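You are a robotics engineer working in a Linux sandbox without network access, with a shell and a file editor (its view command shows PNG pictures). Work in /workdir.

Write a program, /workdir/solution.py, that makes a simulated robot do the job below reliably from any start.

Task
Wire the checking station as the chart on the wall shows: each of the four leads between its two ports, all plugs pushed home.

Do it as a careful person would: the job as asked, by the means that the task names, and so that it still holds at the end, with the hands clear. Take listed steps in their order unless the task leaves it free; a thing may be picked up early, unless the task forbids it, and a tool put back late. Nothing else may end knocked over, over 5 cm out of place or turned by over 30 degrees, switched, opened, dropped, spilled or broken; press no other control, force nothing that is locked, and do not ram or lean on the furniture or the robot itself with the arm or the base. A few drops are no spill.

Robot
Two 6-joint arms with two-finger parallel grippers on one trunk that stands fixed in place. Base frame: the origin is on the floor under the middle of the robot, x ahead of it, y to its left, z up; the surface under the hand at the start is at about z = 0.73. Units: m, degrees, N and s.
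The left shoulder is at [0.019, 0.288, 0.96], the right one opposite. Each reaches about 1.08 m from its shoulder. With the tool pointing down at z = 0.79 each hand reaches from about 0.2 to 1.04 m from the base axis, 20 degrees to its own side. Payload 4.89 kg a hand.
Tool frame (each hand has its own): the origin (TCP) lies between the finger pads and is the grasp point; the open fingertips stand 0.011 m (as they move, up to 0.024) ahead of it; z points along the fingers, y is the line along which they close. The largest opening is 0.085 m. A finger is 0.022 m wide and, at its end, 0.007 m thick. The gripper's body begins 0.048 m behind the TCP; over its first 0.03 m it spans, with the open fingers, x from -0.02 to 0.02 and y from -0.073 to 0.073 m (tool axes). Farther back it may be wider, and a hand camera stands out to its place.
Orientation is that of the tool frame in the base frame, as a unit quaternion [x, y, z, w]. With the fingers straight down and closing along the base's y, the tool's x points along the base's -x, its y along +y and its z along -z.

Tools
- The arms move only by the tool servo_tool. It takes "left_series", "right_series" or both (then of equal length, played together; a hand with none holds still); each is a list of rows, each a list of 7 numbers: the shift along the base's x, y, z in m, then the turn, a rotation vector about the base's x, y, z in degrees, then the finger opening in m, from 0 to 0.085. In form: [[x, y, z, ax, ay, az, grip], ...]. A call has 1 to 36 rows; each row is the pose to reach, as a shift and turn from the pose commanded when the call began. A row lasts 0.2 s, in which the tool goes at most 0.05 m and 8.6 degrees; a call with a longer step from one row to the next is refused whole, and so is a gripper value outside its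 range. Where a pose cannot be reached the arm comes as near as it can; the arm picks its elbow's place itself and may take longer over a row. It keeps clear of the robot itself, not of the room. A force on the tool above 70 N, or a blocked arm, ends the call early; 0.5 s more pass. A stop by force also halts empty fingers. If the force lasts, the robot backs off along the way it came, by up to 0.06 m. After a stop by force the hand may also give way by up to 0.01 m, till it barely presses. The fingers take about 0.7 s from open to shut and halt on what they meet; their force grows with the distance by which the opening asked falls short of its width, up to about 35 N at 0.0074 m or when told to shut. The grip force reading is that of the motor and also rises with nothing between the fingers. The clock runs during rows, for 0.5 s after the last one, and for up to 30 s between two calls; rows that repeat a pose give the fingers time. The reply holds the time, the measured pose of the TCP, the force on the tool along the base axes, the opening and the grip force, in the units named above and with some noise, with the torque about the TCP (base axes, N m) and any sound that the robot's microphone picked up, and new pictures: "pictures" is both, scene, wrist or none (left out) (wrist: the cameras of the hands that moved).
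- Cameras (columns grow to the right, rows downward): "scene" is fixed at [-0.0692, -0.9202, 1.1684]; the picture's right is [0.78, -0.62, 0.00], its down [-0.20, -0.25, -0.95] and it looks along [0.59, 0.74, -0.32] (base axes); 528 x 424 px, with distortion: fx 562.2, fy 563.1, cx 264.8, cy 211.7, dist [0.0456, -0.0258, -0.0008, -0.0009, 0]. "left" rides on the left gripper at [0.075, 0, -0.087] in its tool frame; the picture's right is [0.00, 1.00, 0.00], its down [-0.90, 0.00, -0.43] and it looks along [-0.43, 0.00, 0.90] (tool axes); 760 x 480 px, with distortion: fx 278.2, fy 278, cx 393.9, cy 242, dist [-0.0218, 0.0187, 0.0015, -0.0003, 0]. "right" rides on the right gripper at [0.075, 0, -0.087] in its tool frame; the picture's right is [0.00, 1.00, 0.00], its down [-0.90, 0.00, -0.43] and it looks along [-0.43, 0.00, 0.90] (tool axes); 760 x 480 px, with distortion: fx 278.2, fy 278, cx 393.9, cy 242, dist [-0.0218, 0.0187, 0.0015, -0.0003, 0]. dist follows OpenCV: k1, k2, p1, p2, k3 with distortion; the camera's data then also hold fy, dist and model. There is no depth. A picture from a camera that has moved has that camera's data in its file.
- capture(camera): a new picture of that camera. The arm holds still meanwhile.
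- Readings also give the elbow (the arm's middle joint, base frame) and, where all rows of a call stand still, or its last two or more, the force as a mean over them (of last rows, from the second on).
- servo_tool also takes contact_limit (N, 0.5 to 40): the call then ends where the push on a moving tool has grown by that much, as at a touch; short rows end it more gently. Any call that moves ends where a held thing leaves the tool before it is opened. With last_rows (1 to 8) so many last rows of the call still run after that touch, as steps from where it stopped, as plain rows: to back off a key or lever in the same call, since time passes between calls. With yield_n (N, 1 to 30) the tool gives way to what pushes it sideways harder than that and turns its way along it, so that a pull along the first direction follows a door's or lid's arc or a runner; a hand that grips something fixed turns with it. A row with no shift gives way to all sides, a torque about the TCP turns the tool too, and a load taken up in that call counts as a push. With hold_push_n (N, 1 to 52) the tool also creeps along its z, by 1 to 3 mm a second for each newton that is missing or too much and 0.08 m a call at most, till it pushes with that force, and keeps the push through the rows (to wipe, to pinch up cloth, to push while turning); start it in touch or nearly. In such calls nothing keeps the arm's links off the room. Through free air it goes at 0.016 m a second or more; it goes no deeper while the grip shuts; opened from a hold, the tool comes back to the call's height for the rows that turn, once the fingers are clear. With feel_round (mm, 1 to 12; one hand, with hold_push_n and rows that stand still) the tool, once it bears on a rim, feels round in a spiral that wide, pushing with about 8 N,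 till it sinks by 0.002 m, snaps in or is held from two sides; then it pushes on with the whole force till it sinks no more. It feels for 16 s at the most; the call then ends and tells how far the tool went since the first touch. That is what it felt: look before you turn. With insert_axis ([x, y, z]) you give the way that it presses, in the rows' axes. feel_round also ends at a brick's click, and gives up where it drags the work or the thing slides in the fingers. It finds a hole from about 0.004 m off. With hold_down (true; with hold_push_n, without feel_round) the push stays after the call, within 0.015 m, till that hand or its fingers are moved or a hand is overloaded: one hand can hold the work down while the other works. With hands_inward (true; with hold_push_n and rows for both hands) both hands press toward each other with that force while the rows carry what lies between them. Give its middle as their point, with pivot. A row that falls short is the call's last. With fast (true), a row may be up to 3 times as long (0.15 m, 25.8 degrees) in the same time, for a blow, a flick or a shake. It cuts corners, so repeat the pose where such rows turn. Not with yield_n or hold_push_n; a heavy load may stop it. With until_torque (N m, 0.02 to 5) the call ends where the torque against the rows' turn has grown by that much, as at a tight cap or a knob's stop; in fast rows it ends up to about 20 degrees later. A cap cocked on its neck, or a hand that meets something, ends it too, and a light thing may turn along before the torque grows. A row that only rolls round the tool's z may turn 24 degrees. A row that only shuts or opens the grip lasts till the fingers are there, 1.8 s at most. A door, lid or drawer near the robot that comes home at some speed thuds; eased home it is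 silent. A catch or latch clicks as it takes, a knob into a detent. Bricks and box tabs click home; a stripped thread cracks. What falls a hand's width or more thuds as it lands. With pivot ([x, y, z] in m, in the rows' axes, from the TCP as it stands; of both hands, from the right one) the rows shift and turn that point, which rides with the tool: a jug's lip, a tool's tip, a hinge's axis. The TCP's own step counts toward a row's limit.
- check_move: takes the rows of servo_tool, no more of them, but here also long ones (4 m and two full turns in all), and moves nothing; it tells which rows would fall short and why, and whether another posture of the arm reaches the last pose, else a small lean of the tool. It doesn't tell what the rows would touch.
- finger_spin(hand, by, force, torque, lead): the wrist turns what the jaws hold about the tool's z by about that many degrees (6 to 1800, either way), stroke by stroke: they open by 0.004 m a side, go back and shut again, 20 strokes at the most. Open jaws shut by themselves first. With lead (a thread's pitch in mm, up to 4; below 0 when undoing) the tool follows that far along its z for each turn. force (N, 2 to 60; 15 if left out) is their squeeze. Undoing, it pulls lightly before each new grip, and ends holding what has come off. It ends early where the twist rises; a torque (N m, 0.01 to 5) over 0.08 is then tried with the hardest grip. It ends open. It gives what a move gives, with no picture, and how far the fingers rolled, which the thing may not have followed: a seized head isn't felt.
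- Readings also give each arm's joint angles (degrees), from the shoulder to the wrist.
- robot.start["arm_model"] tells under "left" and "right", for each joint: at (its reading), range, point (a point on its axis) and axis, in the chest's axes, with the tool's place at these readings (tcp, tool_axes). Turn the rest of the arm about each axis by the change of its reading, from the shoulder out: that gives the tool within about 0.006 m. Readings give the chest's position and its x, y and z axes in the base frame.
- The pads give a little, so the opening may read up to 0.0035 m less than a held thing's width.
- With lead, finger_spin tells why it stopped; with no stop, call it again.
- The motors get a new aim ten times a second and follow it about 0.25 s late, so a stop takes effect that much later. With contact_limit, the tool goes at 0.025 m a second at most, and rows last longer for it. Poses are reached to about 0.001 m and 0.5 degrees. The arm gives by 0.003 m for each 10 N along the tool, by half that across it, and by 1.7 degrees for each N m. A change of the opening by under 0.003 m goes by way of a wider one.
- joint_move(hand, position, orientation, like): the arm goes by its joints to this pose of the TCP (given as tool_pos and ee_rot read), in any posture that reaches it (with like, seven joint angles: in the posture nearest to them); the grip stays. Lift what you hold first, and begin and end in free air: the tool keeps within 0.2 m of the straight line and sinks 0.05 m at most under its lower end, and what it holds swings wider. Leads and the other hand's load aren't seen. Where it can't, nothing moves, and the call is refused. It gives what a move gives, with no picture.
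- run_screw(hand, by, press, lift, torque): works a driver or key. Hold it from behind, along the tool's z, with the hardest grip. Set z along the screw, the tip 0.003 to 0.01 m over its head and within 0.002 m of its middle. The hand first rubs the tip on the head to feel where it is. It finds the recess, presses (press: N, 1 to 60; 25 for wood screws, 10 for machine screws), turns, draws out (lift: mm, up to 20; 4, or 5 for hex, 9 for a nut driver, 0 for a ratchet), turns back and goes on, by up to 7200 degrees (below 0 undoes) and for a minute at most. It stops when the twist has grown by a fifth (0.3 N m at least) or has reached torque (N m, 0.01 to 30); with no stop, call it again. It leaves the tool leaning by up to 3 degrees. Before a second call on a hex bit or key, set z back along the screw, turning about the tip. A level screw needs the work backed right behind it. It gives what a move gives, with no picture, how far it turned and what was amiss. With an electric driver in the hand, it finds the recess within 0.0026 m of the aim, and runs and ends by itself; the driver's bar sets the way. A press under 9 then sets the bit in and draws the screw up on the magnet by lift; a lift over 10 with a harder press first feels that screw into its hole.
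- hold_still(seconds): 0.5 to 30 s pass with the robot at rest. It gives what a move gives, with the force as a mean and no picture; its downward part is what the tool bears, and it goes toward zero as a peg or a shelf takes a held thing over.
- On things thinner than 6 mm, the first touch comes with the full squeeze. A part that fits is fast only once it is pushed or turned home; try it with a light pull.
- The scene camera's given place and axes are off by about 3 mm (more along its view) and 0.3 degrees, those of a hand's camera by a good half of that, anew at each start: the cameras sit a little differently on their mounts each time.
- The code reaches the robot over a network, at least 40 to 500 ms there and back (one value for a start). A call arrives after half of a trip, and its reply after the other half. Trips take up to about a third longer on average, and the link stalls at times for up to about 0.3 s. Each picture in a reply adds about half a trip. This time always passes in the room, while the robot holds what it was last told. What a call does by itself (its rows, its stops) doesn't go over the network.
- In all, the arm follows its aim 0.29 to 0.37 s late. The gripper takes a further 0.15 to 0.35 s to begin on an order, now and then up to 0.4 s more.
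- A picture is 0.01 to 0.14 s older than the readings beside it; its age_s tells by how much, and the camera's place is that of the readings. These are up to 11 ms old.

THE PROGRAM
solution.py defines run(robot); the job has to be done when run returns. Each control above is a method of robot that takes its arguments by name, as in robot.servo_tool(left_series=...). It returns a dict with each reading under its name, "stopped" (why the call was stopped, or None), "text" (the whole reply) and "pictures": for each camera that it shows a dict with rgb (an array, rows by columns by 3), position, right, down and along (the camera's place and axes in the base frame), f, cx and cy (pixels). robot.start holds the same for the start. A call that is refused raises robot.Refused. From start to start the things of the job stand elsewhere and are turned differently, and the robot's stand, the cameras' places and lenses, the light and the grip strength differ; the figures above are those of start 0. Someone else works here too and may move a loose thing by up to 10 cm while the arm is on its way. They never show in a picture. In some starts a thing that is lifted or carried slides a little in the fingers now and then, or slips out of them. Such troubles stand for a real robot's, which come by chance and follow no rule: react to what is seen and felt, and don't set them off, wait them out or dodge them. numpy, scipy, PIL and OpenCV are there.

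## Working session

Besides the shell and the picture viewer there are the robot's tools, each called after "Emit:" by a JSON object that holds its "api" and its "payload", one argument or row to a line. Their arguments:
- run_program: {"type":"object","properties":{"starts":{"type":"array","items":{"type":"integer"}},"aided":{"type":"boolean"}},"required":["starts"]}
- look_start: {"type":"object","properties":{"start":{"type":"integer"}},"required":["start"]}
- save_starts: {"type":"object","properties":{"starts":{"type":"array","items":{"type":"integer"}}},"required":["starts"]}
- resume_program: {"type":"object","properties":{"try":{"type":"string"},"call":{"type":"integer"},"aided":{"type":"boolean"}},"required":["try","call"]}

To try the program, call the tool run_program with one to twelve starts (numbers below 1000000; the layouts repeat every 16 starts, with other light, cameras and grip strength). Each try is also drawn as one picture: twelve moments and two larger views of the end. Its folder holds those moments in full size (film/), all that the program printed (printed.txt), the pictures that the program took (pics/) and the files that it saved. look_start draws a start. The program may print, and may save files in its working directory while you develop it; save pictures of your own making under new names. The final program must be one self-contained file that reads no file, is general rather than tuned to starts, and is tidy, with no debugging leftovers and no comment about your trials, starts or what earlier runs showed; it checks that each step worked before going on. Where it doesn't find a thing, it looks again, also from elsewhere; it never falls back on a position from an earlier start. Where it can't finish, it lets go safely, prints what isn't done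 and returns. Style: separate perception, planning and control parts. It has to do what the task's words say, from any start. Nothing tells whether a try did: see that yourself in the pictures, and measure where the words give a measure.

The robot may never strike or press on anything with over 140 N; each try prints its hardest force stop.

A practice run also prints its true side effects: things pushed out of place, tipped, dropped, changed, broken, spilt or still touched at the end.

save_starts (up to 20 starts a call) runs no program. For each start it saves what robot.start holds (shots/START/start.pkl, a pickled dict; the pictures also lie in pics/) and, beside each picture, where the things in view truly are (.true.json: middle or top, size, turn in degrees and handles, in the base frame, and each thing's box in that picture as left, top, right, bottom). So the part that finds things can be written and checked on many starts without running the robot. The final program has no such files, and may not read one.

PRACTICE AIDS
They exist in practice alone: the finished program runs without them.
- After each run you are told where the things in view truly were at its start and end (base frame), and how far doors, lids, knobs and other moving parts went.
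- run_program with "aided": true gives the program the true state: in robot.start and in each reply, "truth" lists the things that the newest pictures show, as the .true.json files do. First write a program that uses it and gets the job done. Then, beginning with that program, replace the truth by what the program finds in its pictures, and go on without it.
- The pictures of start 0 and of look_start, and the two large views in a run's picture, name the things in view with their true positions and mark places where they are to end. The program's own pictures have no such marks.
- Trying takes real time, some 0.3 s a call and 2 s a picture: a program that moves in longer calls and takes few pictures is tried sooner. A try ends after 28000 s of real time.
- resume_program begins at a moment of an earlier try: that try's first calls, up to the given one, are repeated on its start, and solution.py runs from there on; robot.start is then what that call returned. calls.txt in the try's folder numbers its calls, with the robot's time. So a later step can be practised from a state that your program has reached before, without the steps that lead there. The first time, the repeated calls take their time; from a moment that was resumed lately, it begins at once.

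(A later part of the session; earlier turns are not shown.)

View /tmp/a.png

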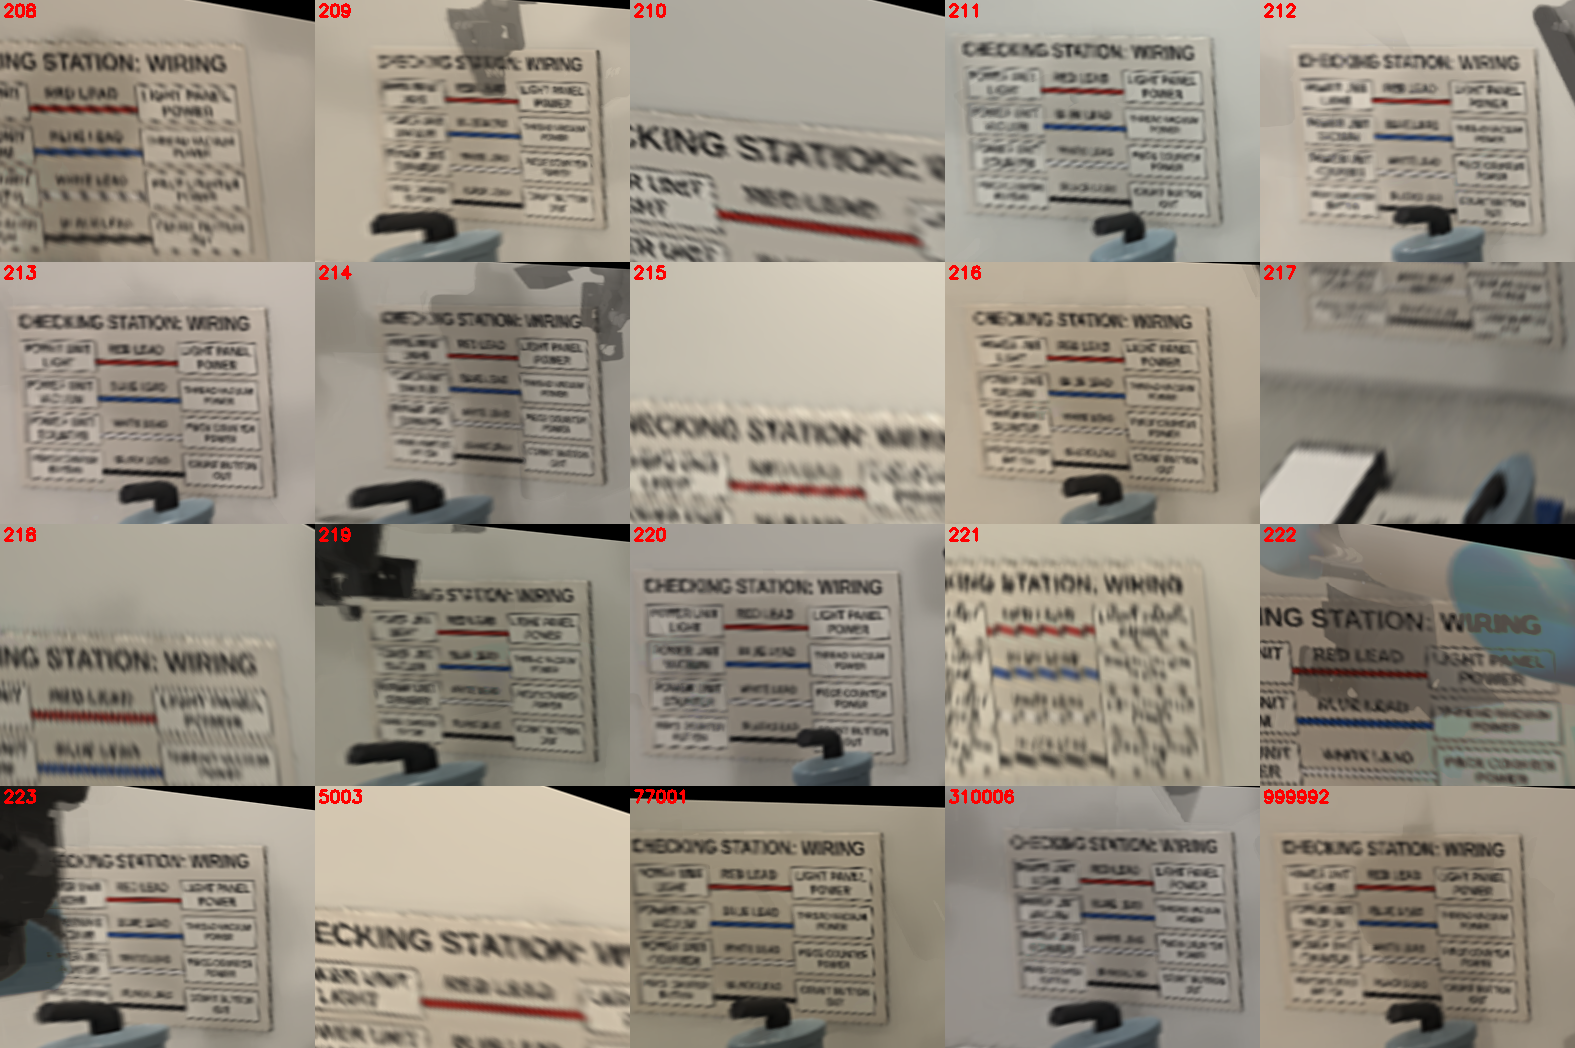

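View /tmp/b.png

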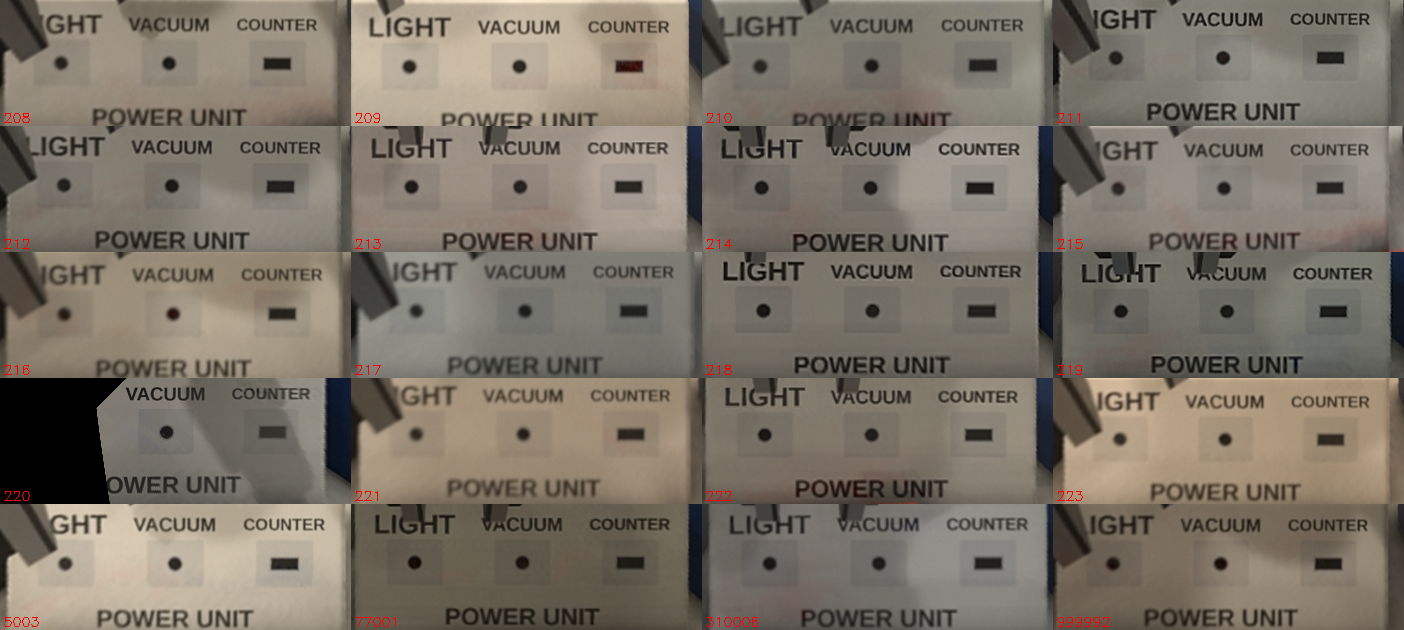

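Emit:
{"api": "run_program", "payload": {
  "starts": [40000,51201,62402,73603,84804,96005,107207,118410,129612,140813,152014,163215]
}}

```text
start 40000: the program ran to its end; ended at 714 s after 220 calls; force stops 0; side effects: none; picture: runs/036_start40000/film.png
truly, at the start (base frame, m): red lead middle [0.505, 0.103, 0.733]; red lead plug middle [0.474, 0.276, 0.736], turned 11.0 degrees; red lead plug middle [0.544, -0.068, 0.736], turned -169.0 degrees; blue lead middle [0.525, 0.012, 0.734]; blue lead plug middle [0.522, 0.188, 0.736], turned 7.0 degrees; blue lead plug middle [0.531, -0.164, 0.736], turned -178.0 degrees; white lead middle [0.422, -0.347, 0.732]; white lead plug middle [0.394, -0.174, 0.735], turned 11.0 degrees; white lead plug middle [0.458, -0.519, 0.735], turned -169.0 degrees; black lead middle [0.383, -0.245, 0.734]; black lead plug middle [0.423, -0.072, 0.736], turned -14.0 degrees; black lead plug middle [0.334, -0.417, 0.736], turned 165.0 degrees
truly, at the end (base frame, m): red lead middle [0.452, 0.109, 0.751]; red lead plug middle [0.541, 0.059, 0.772], turned -91.0 degrees; red lead plug middle [0.541, 0.16, 0.772], turned -90.0 degrees; blue lead middle [0.451, -0.078, 0.75]; blue lead plug middle [0.541, 0.005, 0.772], turned -90.0 degrees; blue lead plug middle [0.54, -0.16, 0.771], turned -90.0 degrees; white lead middle [0.468, -0.16, 0.755]; white lead plug middle [0.541, -0.272, 0.772], turned -90.0 degrees; white lead plug middle [0.54, -0.049, 0.772], turned -90.0 degrees; black lead middle [0.444, -0.381, 0.751]; black lead plug middle [0.543, -0.328, 0.772], turned -90.0 degrees; black lead plug middle [0.543, -0.43, 0.772], turned -90.0 degrees
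All four leads are plugged in and checked.

start 51201: the program ran to its end; ended at 653 s after 225 calls; force stops 0; side effects: none; picture: runs/036_start51201/film.png
truly, at the start (base frame, m): red lead middle [0.44, 0.096, 0.733]; red lead plug middle [0.428, 0.271, 0.736], turned 5.0 degrees; red lead plug middle [0.459, -0.079, 0.736], turned -175.0 degrees; blue lead middle [0.389, 0.201, 0.733]; blue lead plug middle [0.401, 0.377, 0.736], turned -3.0 degrees; blue lead plug middle [0.385, 0.026, 0.736], turned 177.0 degrees; white lead middle [0.354, -0.35, 0.732]; white lead plug middle [0.381, -0.177, 0.735], turned -8.0 degrees; white lead plug middle [0.334, -0.525, 0.735], turned 172.0 degrees; black lead middle [0.464, -0.384, 0.733]; black lead plug middle [0.486, -0.208, 0.736], turned -6.0 degrees; black lead plug middle [0.449, -0.562, 0.736], turned 174.0 degrees
truly, at the end (base frame, m): red lead middle [0.402, 0.109, 0.75]; red lead plug middle [0.491, 0.059, 0.772], turned -90.0 degrees; red lead plug middle [0.491, 0.16, 0.772], turned -90.0 degrees; blue lead middle [0.401, -0.077, 0.751]; blue lead plug middle [0.491, 0.005, 0.772], turned -90.0 degrees; blue lead plug middle [0.491, -0.16, 0.772], turned -90.0 degrees; white lead middle [0.412, -0.16, 0.753]; white lead plug middle [0.49, -0.049, 0.772], turned -90.0 degrees; white lead plug middle [0.49, -0.272, 0.773], turned -90.0 degrees; black lead middle [0.403, -0.377, 0.75]; black lead plug middle [0.493, -0.43, 0.772], turned -90.0 degrees; black lead plug middle [0.493, -0.328, 0.772], turned -90.0 degrees
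All four leads are plugged in and checked.

start 62402: the program ran to its end; ended at 706 s after 230 calls; force stops 0; side effects: none; picture: runs/036_start62402/film.png
truly, at the start (base frame, m): red lead middle [0.66, 0.259, 0.734]; red lead plug middle [0.647, 0.433, 0.736], turned 7.0 degrees; red lead plug middle [0.686, 0.085, 0.736], turned -170.0 degrees; blue lead middle [0.622, 0.213, 0.733]; blue lead plug middle [0.695, 0.362, 0.736], turned -14.0 degrees; blue lead plug middle [0.576, 0.051, 0.736], turned 172.0 degrees; white lead middle [0.647, -0.232, 0.732]; white lead plug middle [0.648, -0.056, 0.735], turned 1.0 degrees; white lead plug middle [0.653, -0.407, 0.735], turned -179.0 degrees; black lead middle [0.5, -0.215, 0.733]; black lead plug middle [0.487, -0.037, 0.736], turned 6.0 degrees; black lead plug middle [0.522, -0.391, 0.736], turned -174.0 degrees
truly, at the end (base frame, m): red lead middle [0.602, 0.208, 0.75]; red lead plug middle [0.691, 0.159, 0.772], turned -90.0 degrees; red lead plug middle [0.691, 0.26, 0.772], turned -90.0 degrees; blue lead middle [0.609, 0.023, 0.748]; blue lead plug middle [0.691, -0.06, 0.772], turned -90.0 degrees; blue lead plug middle [0.691, 0.105, 0.771], turned -90.0 degrees; white lead middle [0.612, -0.06, 0.752]; white lead plug middle [0.691, 0.051, 0.772], turned -90.0 degrees; white lead plug middle [0.691, -0.172, 0.772], turned -90.0 degrees; black lead middle [0.603, -0.277, 0.75]; black lead plug middle [0.693, -0.33, 0.772], turned -90.0 degrees; black lead plug middle [0.693, -0.228, 0.772], turned -90.0 degrees
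All four leads are plugged in and checked.

start 73603: the program ran to its end; ended at 639 s after 230 calls; force stops 0; side effects: none; picture: runs/036_start73603/film.png
truly, at the start (base frame, m): red lead middle [0.565, 0.276, 0.733]; red lead plug middle [0.606, 0.447, 0.736], turned -12.0 degrees; red lead plug middle [0.533, 0.104, 0.736], turned 168.0 degrees; blue lead middle [0.427, 0.088, 0.733]; blue lead plug middle [0.461, 0.261, 0.736], turned -10.0 degrees; blue lead plug middle [0.401, -0.086, 0.736], turned 170.0 degrees; white lead middle [0.558, -0.168, 0.732]; white lead plug middle [0.54, 0.006, 0.735], turned 7.0 degrees; white lead plug middle [0.583, -0.342, 0.735], turned -173.0 degrees; black lead middle [0.539, -0.291, 0.733]; black lead plug middle [0.501, -0.118, 0.736], turned 14.0 degrees; black lead plug middle [0.586, -0.463, 0.736], turned -166.0 degrees
truly, at the end (base frame, m): red lead middle [0.495, 0.207, 0.751]; red lead plug middle [0.591, 0.26, 0.772], turned -89.0 degrees; red lead plug middle [0.591, 0.159, 0.772], turned -90.0 degrees; blue lead middle [0.509, 0.023, 0.75]; blue lead plug middle [0.591, -0.06, 0.772], turned -90.0 degrees; blue lead plug middle [0.591, 0.105, 0.772], turned -90.0 degrees; white lead middle [0.511, -0.06, 0.752]; white lead plug middle [0.59, 0.051, 0.772], turned -90.0 degrees; white lead plug middle [0.59, -0.172, 0.772], turned -91.0 degrees; black lead middle [0.503, -0.278, 0.75]; black lead plug middle [0.593, -0.33, 0.772], turned -90.0 degrees; black lead plug middle [0.593, -0.228, 0.772], turned -90.0 degrees
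All four leads are plugged in and checked.

start 84804: the program ran to its end; ended at 660 s after 236 calls; force stops 0; side effects: none; picture: runs/036_start84804/film.png
truly, at the start (base frame, m): red lead middle [0.637, 0.32, 0.733]; red lead plug middle [0.678, 0.492, 0.736], turned -15.0 degrees; red lead plug middle [0.61, 0.146, 0.736], turned 169.0 degrees; blue lead middle [0.447, 0.126, 0.733]; blue lead plug middle [0.461, 0.301, 0.736], turned -3.0 degrees; blue lead plug middle [0.441, -0.05, 0.736], turned 177.0 degrees; white lead middle [0.554, -0.21, 0.732]; white lead plug middle [0.562, -0.035, 0.735], turned -1.0 degrees; white lead plug middle [0.553, -0.386, 0.735], turned 179.0 degrees; black lead middle [0.622, -0.287, 0.733]; black lead plug middle [0.593, -0.112, 0.736], turned 11.0 degrees; black lead plug middle [0.659, -0.462, 0.736], turned -169.0 degrees
truly, at the end (base frame, m): red lead middle [0.551, 0.207, 0.749]; red lead plug middle [0.64, 0.159, 0.771], turned -90.0 degrees; red lead plug middle [0.641, 0.26, 0.771], turned -90.0 degrees; blue lead middle [0.55, 0.023, 0.75]; blue lead plug middle [0.641, 0.105, 0.772], turned -90.0 degrees; blue lead plug middle [0.64, -0.06, 0.771], turned -91.0 degrees; white lead middle [0.562, -0.06, 0.752]; white lead plug middle [0.641, 0.051, 0.772], turned -90.0 degrees; white lead plug middle [0.641, -0.172, 0.772], turned -90.0 degrees; black lead middle [0.553, -0.275, 0.749]; black lead plug middle [0.643, -0.33, 0.772], turned -90.0 degrees; black lead plug middle [0.643, -0.228, 0.772], turned -90.0 degrees
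All four leads are plugged in and checked.

start 96005: the program ran to its end; ended at 652 s after 215 calls; force stops 0; side effects: none; picture: runs/036_start96005/film.png
truly, at the start (base frame, m): red lead middle [0.493, 0.254, 0.733]; red lead plug middle [0.47, 0.428, 0.736], turned 9.0 degrees; red lead plug middle [0.523, 0.081, 0.736], turned -171.0 degrees; blue lead middle [0.35, 0.195, 0.733]; blue lead plug middle [0.341, 0.37, 0.736], turned 4.0 degrees; blue lead plug middle [0.367, 0.02, 0.736], turned -176.0 degrees; white lead middle [0.47, -0.175, 0.733]; white lead plug middle [0.504, -0.001, 0.735], turned -7.0 degrees; white lead plug middle [0.459, -0.349, 0.735], turned 173.0 degrees; black lead middle [0.521, -0.275, 0.733]; black lead plug middle [0.499, -0.097, 0.736], turned 11.0 degrees; black lead plug middle [0.566, -0.447, 0.736], turned -169.0 degrees
truly, at the end (base frame, m): red lead middle [0.452, 0.209, 0.751]; red lead plug middle [0.541, 0.159, 0.772], turned -90.0 degrees; red lead plug middle [0.541, 0.26, 0.772], turned -90.0 degrees; blue lead middle [0.459, 0.022, 0.749]; blue lead plug middle [0.541, -0.06, 0.772], turned -90.0 degrees; blue lead plug middle [0.541, 0.105, 0.772], turned -90.0 degrees; white lead middle [0.468, -0.055, 0.754]; white lead plug middle [0.54, -0.172, 0.772], turned -90.0 degrees; white lead plug middle [0.541, 0.051, 0.772], turned -90.0 degrees; black lead middle [0.451, -0.275, 0.751]; black lead plug middle [0.543, -0.33, 0.772], turned -90.0 degrees; black lead plug middle [0.543, -0.228, 0.772], turned -90.0 degrees
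All four leads are plugged in and checked.

start 107207: the program ran to its end; ended at 716 s after 227 calls; force stops 0; side effects: none; picture: runs/036_start107207/film.png
truly, at the start (base frame, m): red lead middle [0.613, 0.148, 0.733]; red lead plug middle [0.59, 0.322, 0.736], turned 9.0 degrees; red lead plug middle [0.645, -0.025, 0.736], turned -171.0 degrees; blue lead middle [0.519, 0.191, 0.733]; blue lead plug middle [0.536, 0.367, 0.736], turned -4.0 degrees; blue lead plug middle [0.511, 0.016, 0.736], turned 176.0 degrees; white lead middle [0.554, -0.341, 0.732]; white lead plug middle [0.62, -0.178, 0.735], turned -21.0 degrees; white lead plug middle [0.495, -0.506, 0.735], turned 159.0 degrees; black lead middle [0.546, -0.198, 0.733]; black lead plug middle [0.604, -0.03, 0.736], turned -18.0 degrees; black lead plug middle [0.496, -0.369, 0.736], turned 162.0 degrees
truly, at the end (base frame, m): red lead middle [0.552, 0.157, 0.751]; red lead plug middle [0.641, 0.109, 0.772], turned -90.0 degrees; red lead plug middle [0.641, 0.21, 0.772], turned -90.0 degrees; blue lead middle [0.559, -0.027, 0.749]; blue lead plug middle [0.641, -0.11, 0.772], turned -90.0 degrees; blue lead plug middle [0.641, 0.055, 0.772], turned -90.0 degrees; white lead middle [0.569, -0.11, 0.754]; white lead plug middle [0.64, -0.222, 0.772], turned -91.0 degrees; white lead plug middle [0.64, 0.001, 0.772], turned -90.0 degrees; black lead middle [0.553, -0.327, 0.75]; black lead plug middle [0.643, -0.38, 0.772], turned -90.0 degrees; black lead plug middle [0.643, -0.278, 0.772], turned -90.0 degrees
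All four leads are plugged in and checked.

start 118410: the program ran to its end; ended at 633 s after 232 calls; force stops 0; side effects: none; picture: runs/036_start118410/film.png
truly, at the start (base frame, m): red lead middle [0.372, 0.195, 0.735]; red lead plug middle [0.422, 0.363, 0.736], turned -15.0 degrees; red lead plug middle [0.335, 0.023, 0.737], turned 167.0 degrees; blue lead middle [0.366, 0.126, 0.734]; blue lead plug middle [0.314, 0.294, 0.736], turned 17.0 degrees; blue lead plug middle [0.428, -0.038, 0.736], turned -160.0 degrees; white lead middle [0.304, -0.288, 0.732]; white lead plug middle [0.328, -0.114, 0.735], turned -7.0 degrees; white lead plug middle [0.287, -0.463, 0.735], turned 173.0 degrees; black lead middle [0.474, -0.296, 0.733]; black lead plug middle [0.458, -0.119, 0.736], turned 7.0 degrees; black lead plug middle [0.499, -0.473, 0.736], turned -173.0 degrees
truly, at the end (base frame, m): red lead middle [0.395, 0.158, 0.751]; red lead plug middle [0.491, 0.21, 0.772], turned -90.0 degrees; red lead plug middle [0.491, 0.109, 0.772], turned -90.0 degrees; blue lead middle [0.401, -0.024, 0.75]; blue lead plug middle [0.491, 0.055, 0.772], turned -90.0 degrees; blue lead plug middle [0.491, -0.11, 0.772], turned -91.0 degrees; white lead middle [0.41, -0.109, 0.757]; white lead plug middle [0.49, 0.001, 0.772], turned -90.0 degrees; white lead plug middle [0.491, -0.222, 0.772], turned -90.0 degrees; black lead middle [0.403, -0.327, 0.75]; black lead plug middle [0.493, -0.38, 0.772], turned -90.0 degrees; black lead plug middle [0.493, -0.278, 0.772], turned -90.0 degrees
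All four leads are plugged in and checked.

start 129612: the program ran to its end; ended at 645 s after 226 calls; force stops 0; side effects: none; picture: runs/036_start129612/film.png
truly, at the start (base frame, m): red lead middle [0.61, 0.129, 0.733]; red lead plug middle [0.652, 0.3, 0.736], turned -10.0 degrees; red lead plug middle [0.567, -0.043, 0.736], turned 165.0 degrees; blue lead middle [0.554, 0.156, 0.734]; blue lead plug middle [0.504, 0.324, 0.736], turned 15.0 degrees; blue lead plug middle [0.62, -0.005, 0.737], turned -161.0 degrees; white lead middle [0.548, -0.37, 0.732]; white lead plug middle [0.508, -0.199, 0.735], turned 15.0 degrees; white lead plug middle [0.596, -0.539, 0.735], turned -166.0 degrees; black lead middle [0.609, -0.345, 0.733]; black lead plug middle [0.591, -0.168, 0.736], turned 7.0 degrees; black lead plug middle [0.635, -0.521, 0.736], turned -173.0 degrees
truly, at the end (base frame, m): red lead middle [0.545, 0.11, 0.75]; red lead plug middle [0.641, 0.16, 0.771], turned -90.0 degrees; red lead plug middle [0.641, 0.059, 0.772], turned -90.0 degrees; blue lead middle [0.556, -0.079, 0.753]; blue lead plug middle [0.641, -0.16, 0.772], turned -90.0 degrees; blue lead plug middle [0.641, 0.005, 0.771], turned -90.0 degrees; white lead middle [0.562, -0.159, 0.75]; white lead plug middle [0.641, -0.049, 0.772], turned -90.0 degrees; white lead plug middle [0.64, -0.271, 0.771], turned -91.0 degrees; black lead middle [0.544, -0.379, 0.751]; black lead plug middle [0.643, -0.328, 0.772], turned -90.0 degrees; black lead plug middle [0.643, -0.43, 0.772], turned -90.0 degrees
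All four leads are plugged in and checked.

start 140813: the program ran to its end; ended at 678 s after 225 calls; force stops 0; side effects: none; picture: runs/036_start140813/film.png
truly, at the start (base frame, m): red lead middle [0.532, 0.174, 0.733]; red lead plug middle [0.496, 0.346, 0.736], turned 13.0 degrees; red lead plug middle [0.576, 0.003, 0.736], turned -167.0 degrees; blue lead middle [0.468, 0.258, 0.733]; blue lead plug middle [0.442, 0.432, 0.736], turned 10.0 degrees; blue lead plug middle [0.503, 0.086, 0.736], turned -170.0 degrees; white lead middle [0.48, -0.224, 0.732]; white lead plug middle [0.484, -0.048, 0.735], turned 0.0 degrees; white lead plug middle [0.484, -0.399, 0.735], turned 180.0 degrees; black lead middle [0.419, -0.123, 0.733]; black lead plug middle [0.417, 0.055, 0.736], turned 2.0 degrees; black lead plug middle [0.429, -0.301, 0.736], turned -178.0 degrees
truly, at the end (base frame, m): red lead middle [0.502, 0.258, 0.751]; red lead plug middle [0.591, 0.209, 0.772], turned -90.0 degrees; red lead plug middle [0.591, 0.31, 0.772], turned -90.0 degrees; blue lead middle [0.509, 0.072, 0.748]; blue lead plug middle [0.591, -0.01, 0.772], turned -90.0 degrees; blue lead plug middle [0.59, 0.155, 0.771], turned -90.0 degrees; white lead middle [0.518, -0.011, 0.755]; white lead plug middle [0.591, -0.122, 0.772], turned -90.0 degrees; white lead plug middle [0.59, 0.101, 0.772], turned -90.0 degrees; black lead middle [0.503, -0.229, 0.75]; black lead plug middle [0.593, -0.28, 0.772], turned -89.0 degrees; black lead plug middle [0.593, -0.178, 0.772], turned -90.0 degrees
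All four leads are plugged in and checked.

start 152014: the program ran to its end; ended at 646 s after 213 calls; force stops 0; side effects: none; picture: runs/036_start152014/film.png
truly, at the start (base frame, m): red lead middle [0.573, 0.271, 0.733]; red lead plug middle [0.564, 0.447, 0.736], turned 4.0 degrees; red lead plug middle [0.59, 0.096, 0.736], turned -176.0 degrees; blue lead middle [0.401, 0.148, 0.733]; blue lead plug middle [0.389, 0.324, 0.736], turned 6.0 degrees; blue lead plug middle [0.422, -0.026, 0.736], turned -175.0 degrees; white lead middle [0.423, -0.157, 0.732]; white lead plug middle [0.383, 0.014, 0.735], turned 15.0 degrees; white lead plug middle [0.471, -0.326, 0.735], turned -166.0 degrees; black lead middle [0.549, -0.292, 0.733]; black lead plug middle [0.563, -0.115, 0.736], turned -3.0 degrees; black lead plug middle [0.542, -0.47, 0.736], turned 177.0 degrees
truly, at the end (base frame, m): red lead middle [0.501, 0.208, 0.75]; red lead plug middle [0.59, 0.159, 0.771], turned -90.0 degrees; red lead plug middle [0.591, 0.26, 0.772], turned -90.0 degrees; blue lead middle [0.509, 0.022, 0.748]; blue lead plug middle [0.591, -0.06, 0.772], turned -90.0 degrees; blue lead plug middle [0.59, 0.105, 0.771], turned -90.0 degrees; white lead middle [0.519, -0.06, 0.754]; white lead plug middle [0.591, -0.172, 0.772], turned -90.0 degrees; white lead plug middle [0.59, 0.051, 0.772], turned -90.0 degrees; black lead middle [0.503, -0.278, 0.75]; black lead plug middle [0.593, -0.33, 0.772], turned -90.0 degrees; black lead plug middle [0.593, -0.228, 0.772], turned -90.0 degrees
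All four leads are plugged in and checked.

start 163215: the program ran to its end; ended at 669 s after 202 calls; force stops 0; side effects: none; picture: runs/036_start163215/film.png
truly, at the start (base frame, m): red lead middle [0.487, 0.17, 0.734]; red lead plug middle [0.48, 0.346, 0.736], turned 0.0 degrees; red lead plug middle [0.483, -0.006, 0.736], turned -180.0 degrees; blue lead middle [0.517, 0.346, 0.733]; blue lead plug middle [0.578, 0.511, 0.736], turned -19.0 degrees; blue lead plug middle [0.463, 0.179, 0.736], turned 161.0 degrees; white lead middle [0.554, -0.163, 0.732]; white lead plug middle [0.554, 0.012, 0.735], turned 1.0 degrees; white lead plug middle [0.562, -0.339, 0.735], turned -179.0 degrees; black lead middle [0.477, -0.085, 0.733]; black lead plug middle [0.527, 0.085, 0.736], turned -15.0 degrees; black lead plug middle [0.434, -0.258, 0.736], turned 165.0 degrees
truly, at the end (base frame, m): red lead middle [0.554, 0.258, 0.75]; red lead plug middle [0.641, 0.209, 0.772], turned -90.0 degrees; red lead plug middle [0.641, 0.31, 0.772], turned -90.0 degrees; blue lead middle [0.551, 0.073, 0.751]; blue lead plug middle [0.641, 0.155, 0.772], turned -90.0 degrees; blue lead plug middle [0.641, -0.01, 0.772], turned -90.0 degrees; white lead middle [0.569, -0.01, 0.754]; white lead plug middle [0.641, -0.122, 0.772], turned -90.0 degrees; black lead middle [0.553, -0.228, 0.75]; black lead plug middle [0.643, -0.28, 0.772], turned -90.0 degrees; black lead plug middle [0.643, -0.178, 0.772], turned -90.0 degrees
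All four leads are plugged in and checked.
```

```bash
cd /workdir; md5sum solution.py runs/03[456]_*/solution.py | cut -d' ' -f1 | sort | uniq -c; cat runs/03[456]_*/printed.txt | sort | uniq -c; python3 - <<'EOF'
import glob,cv2,numpy as np
ps=sorted(glob.glob('runs/036_start163215/pics/*.png'))[-8:]
ims=[cv2.imread(p)[130:330,250:550] for p in ps]
cv2.imwrite('/tmp/a.png',np.vstack([np.hstack(ims[:4]),np.hstack(ims[4:])]))
EOF
```

```text
     33 22e3cf80d9ce73f6aefa1108346d1ff7
     32 All four leads are plugged in and checked.
```

View /tmp/a.png

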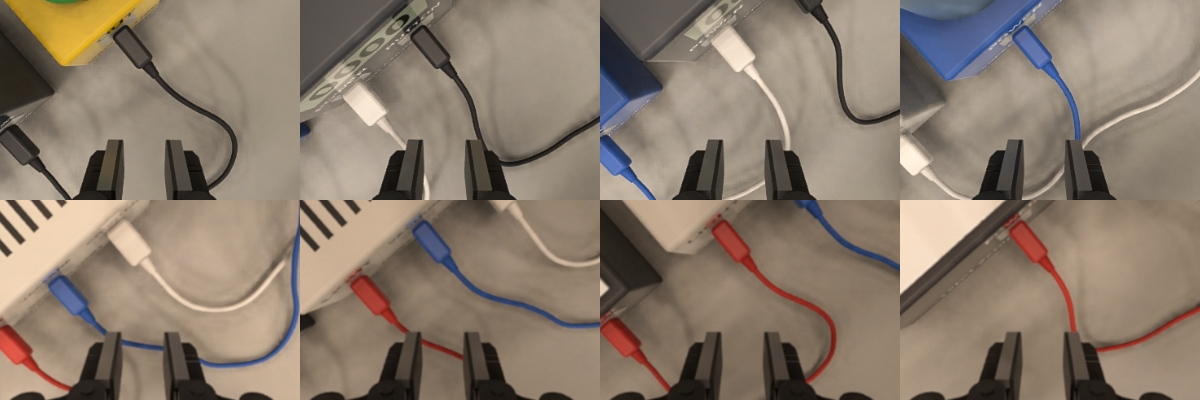

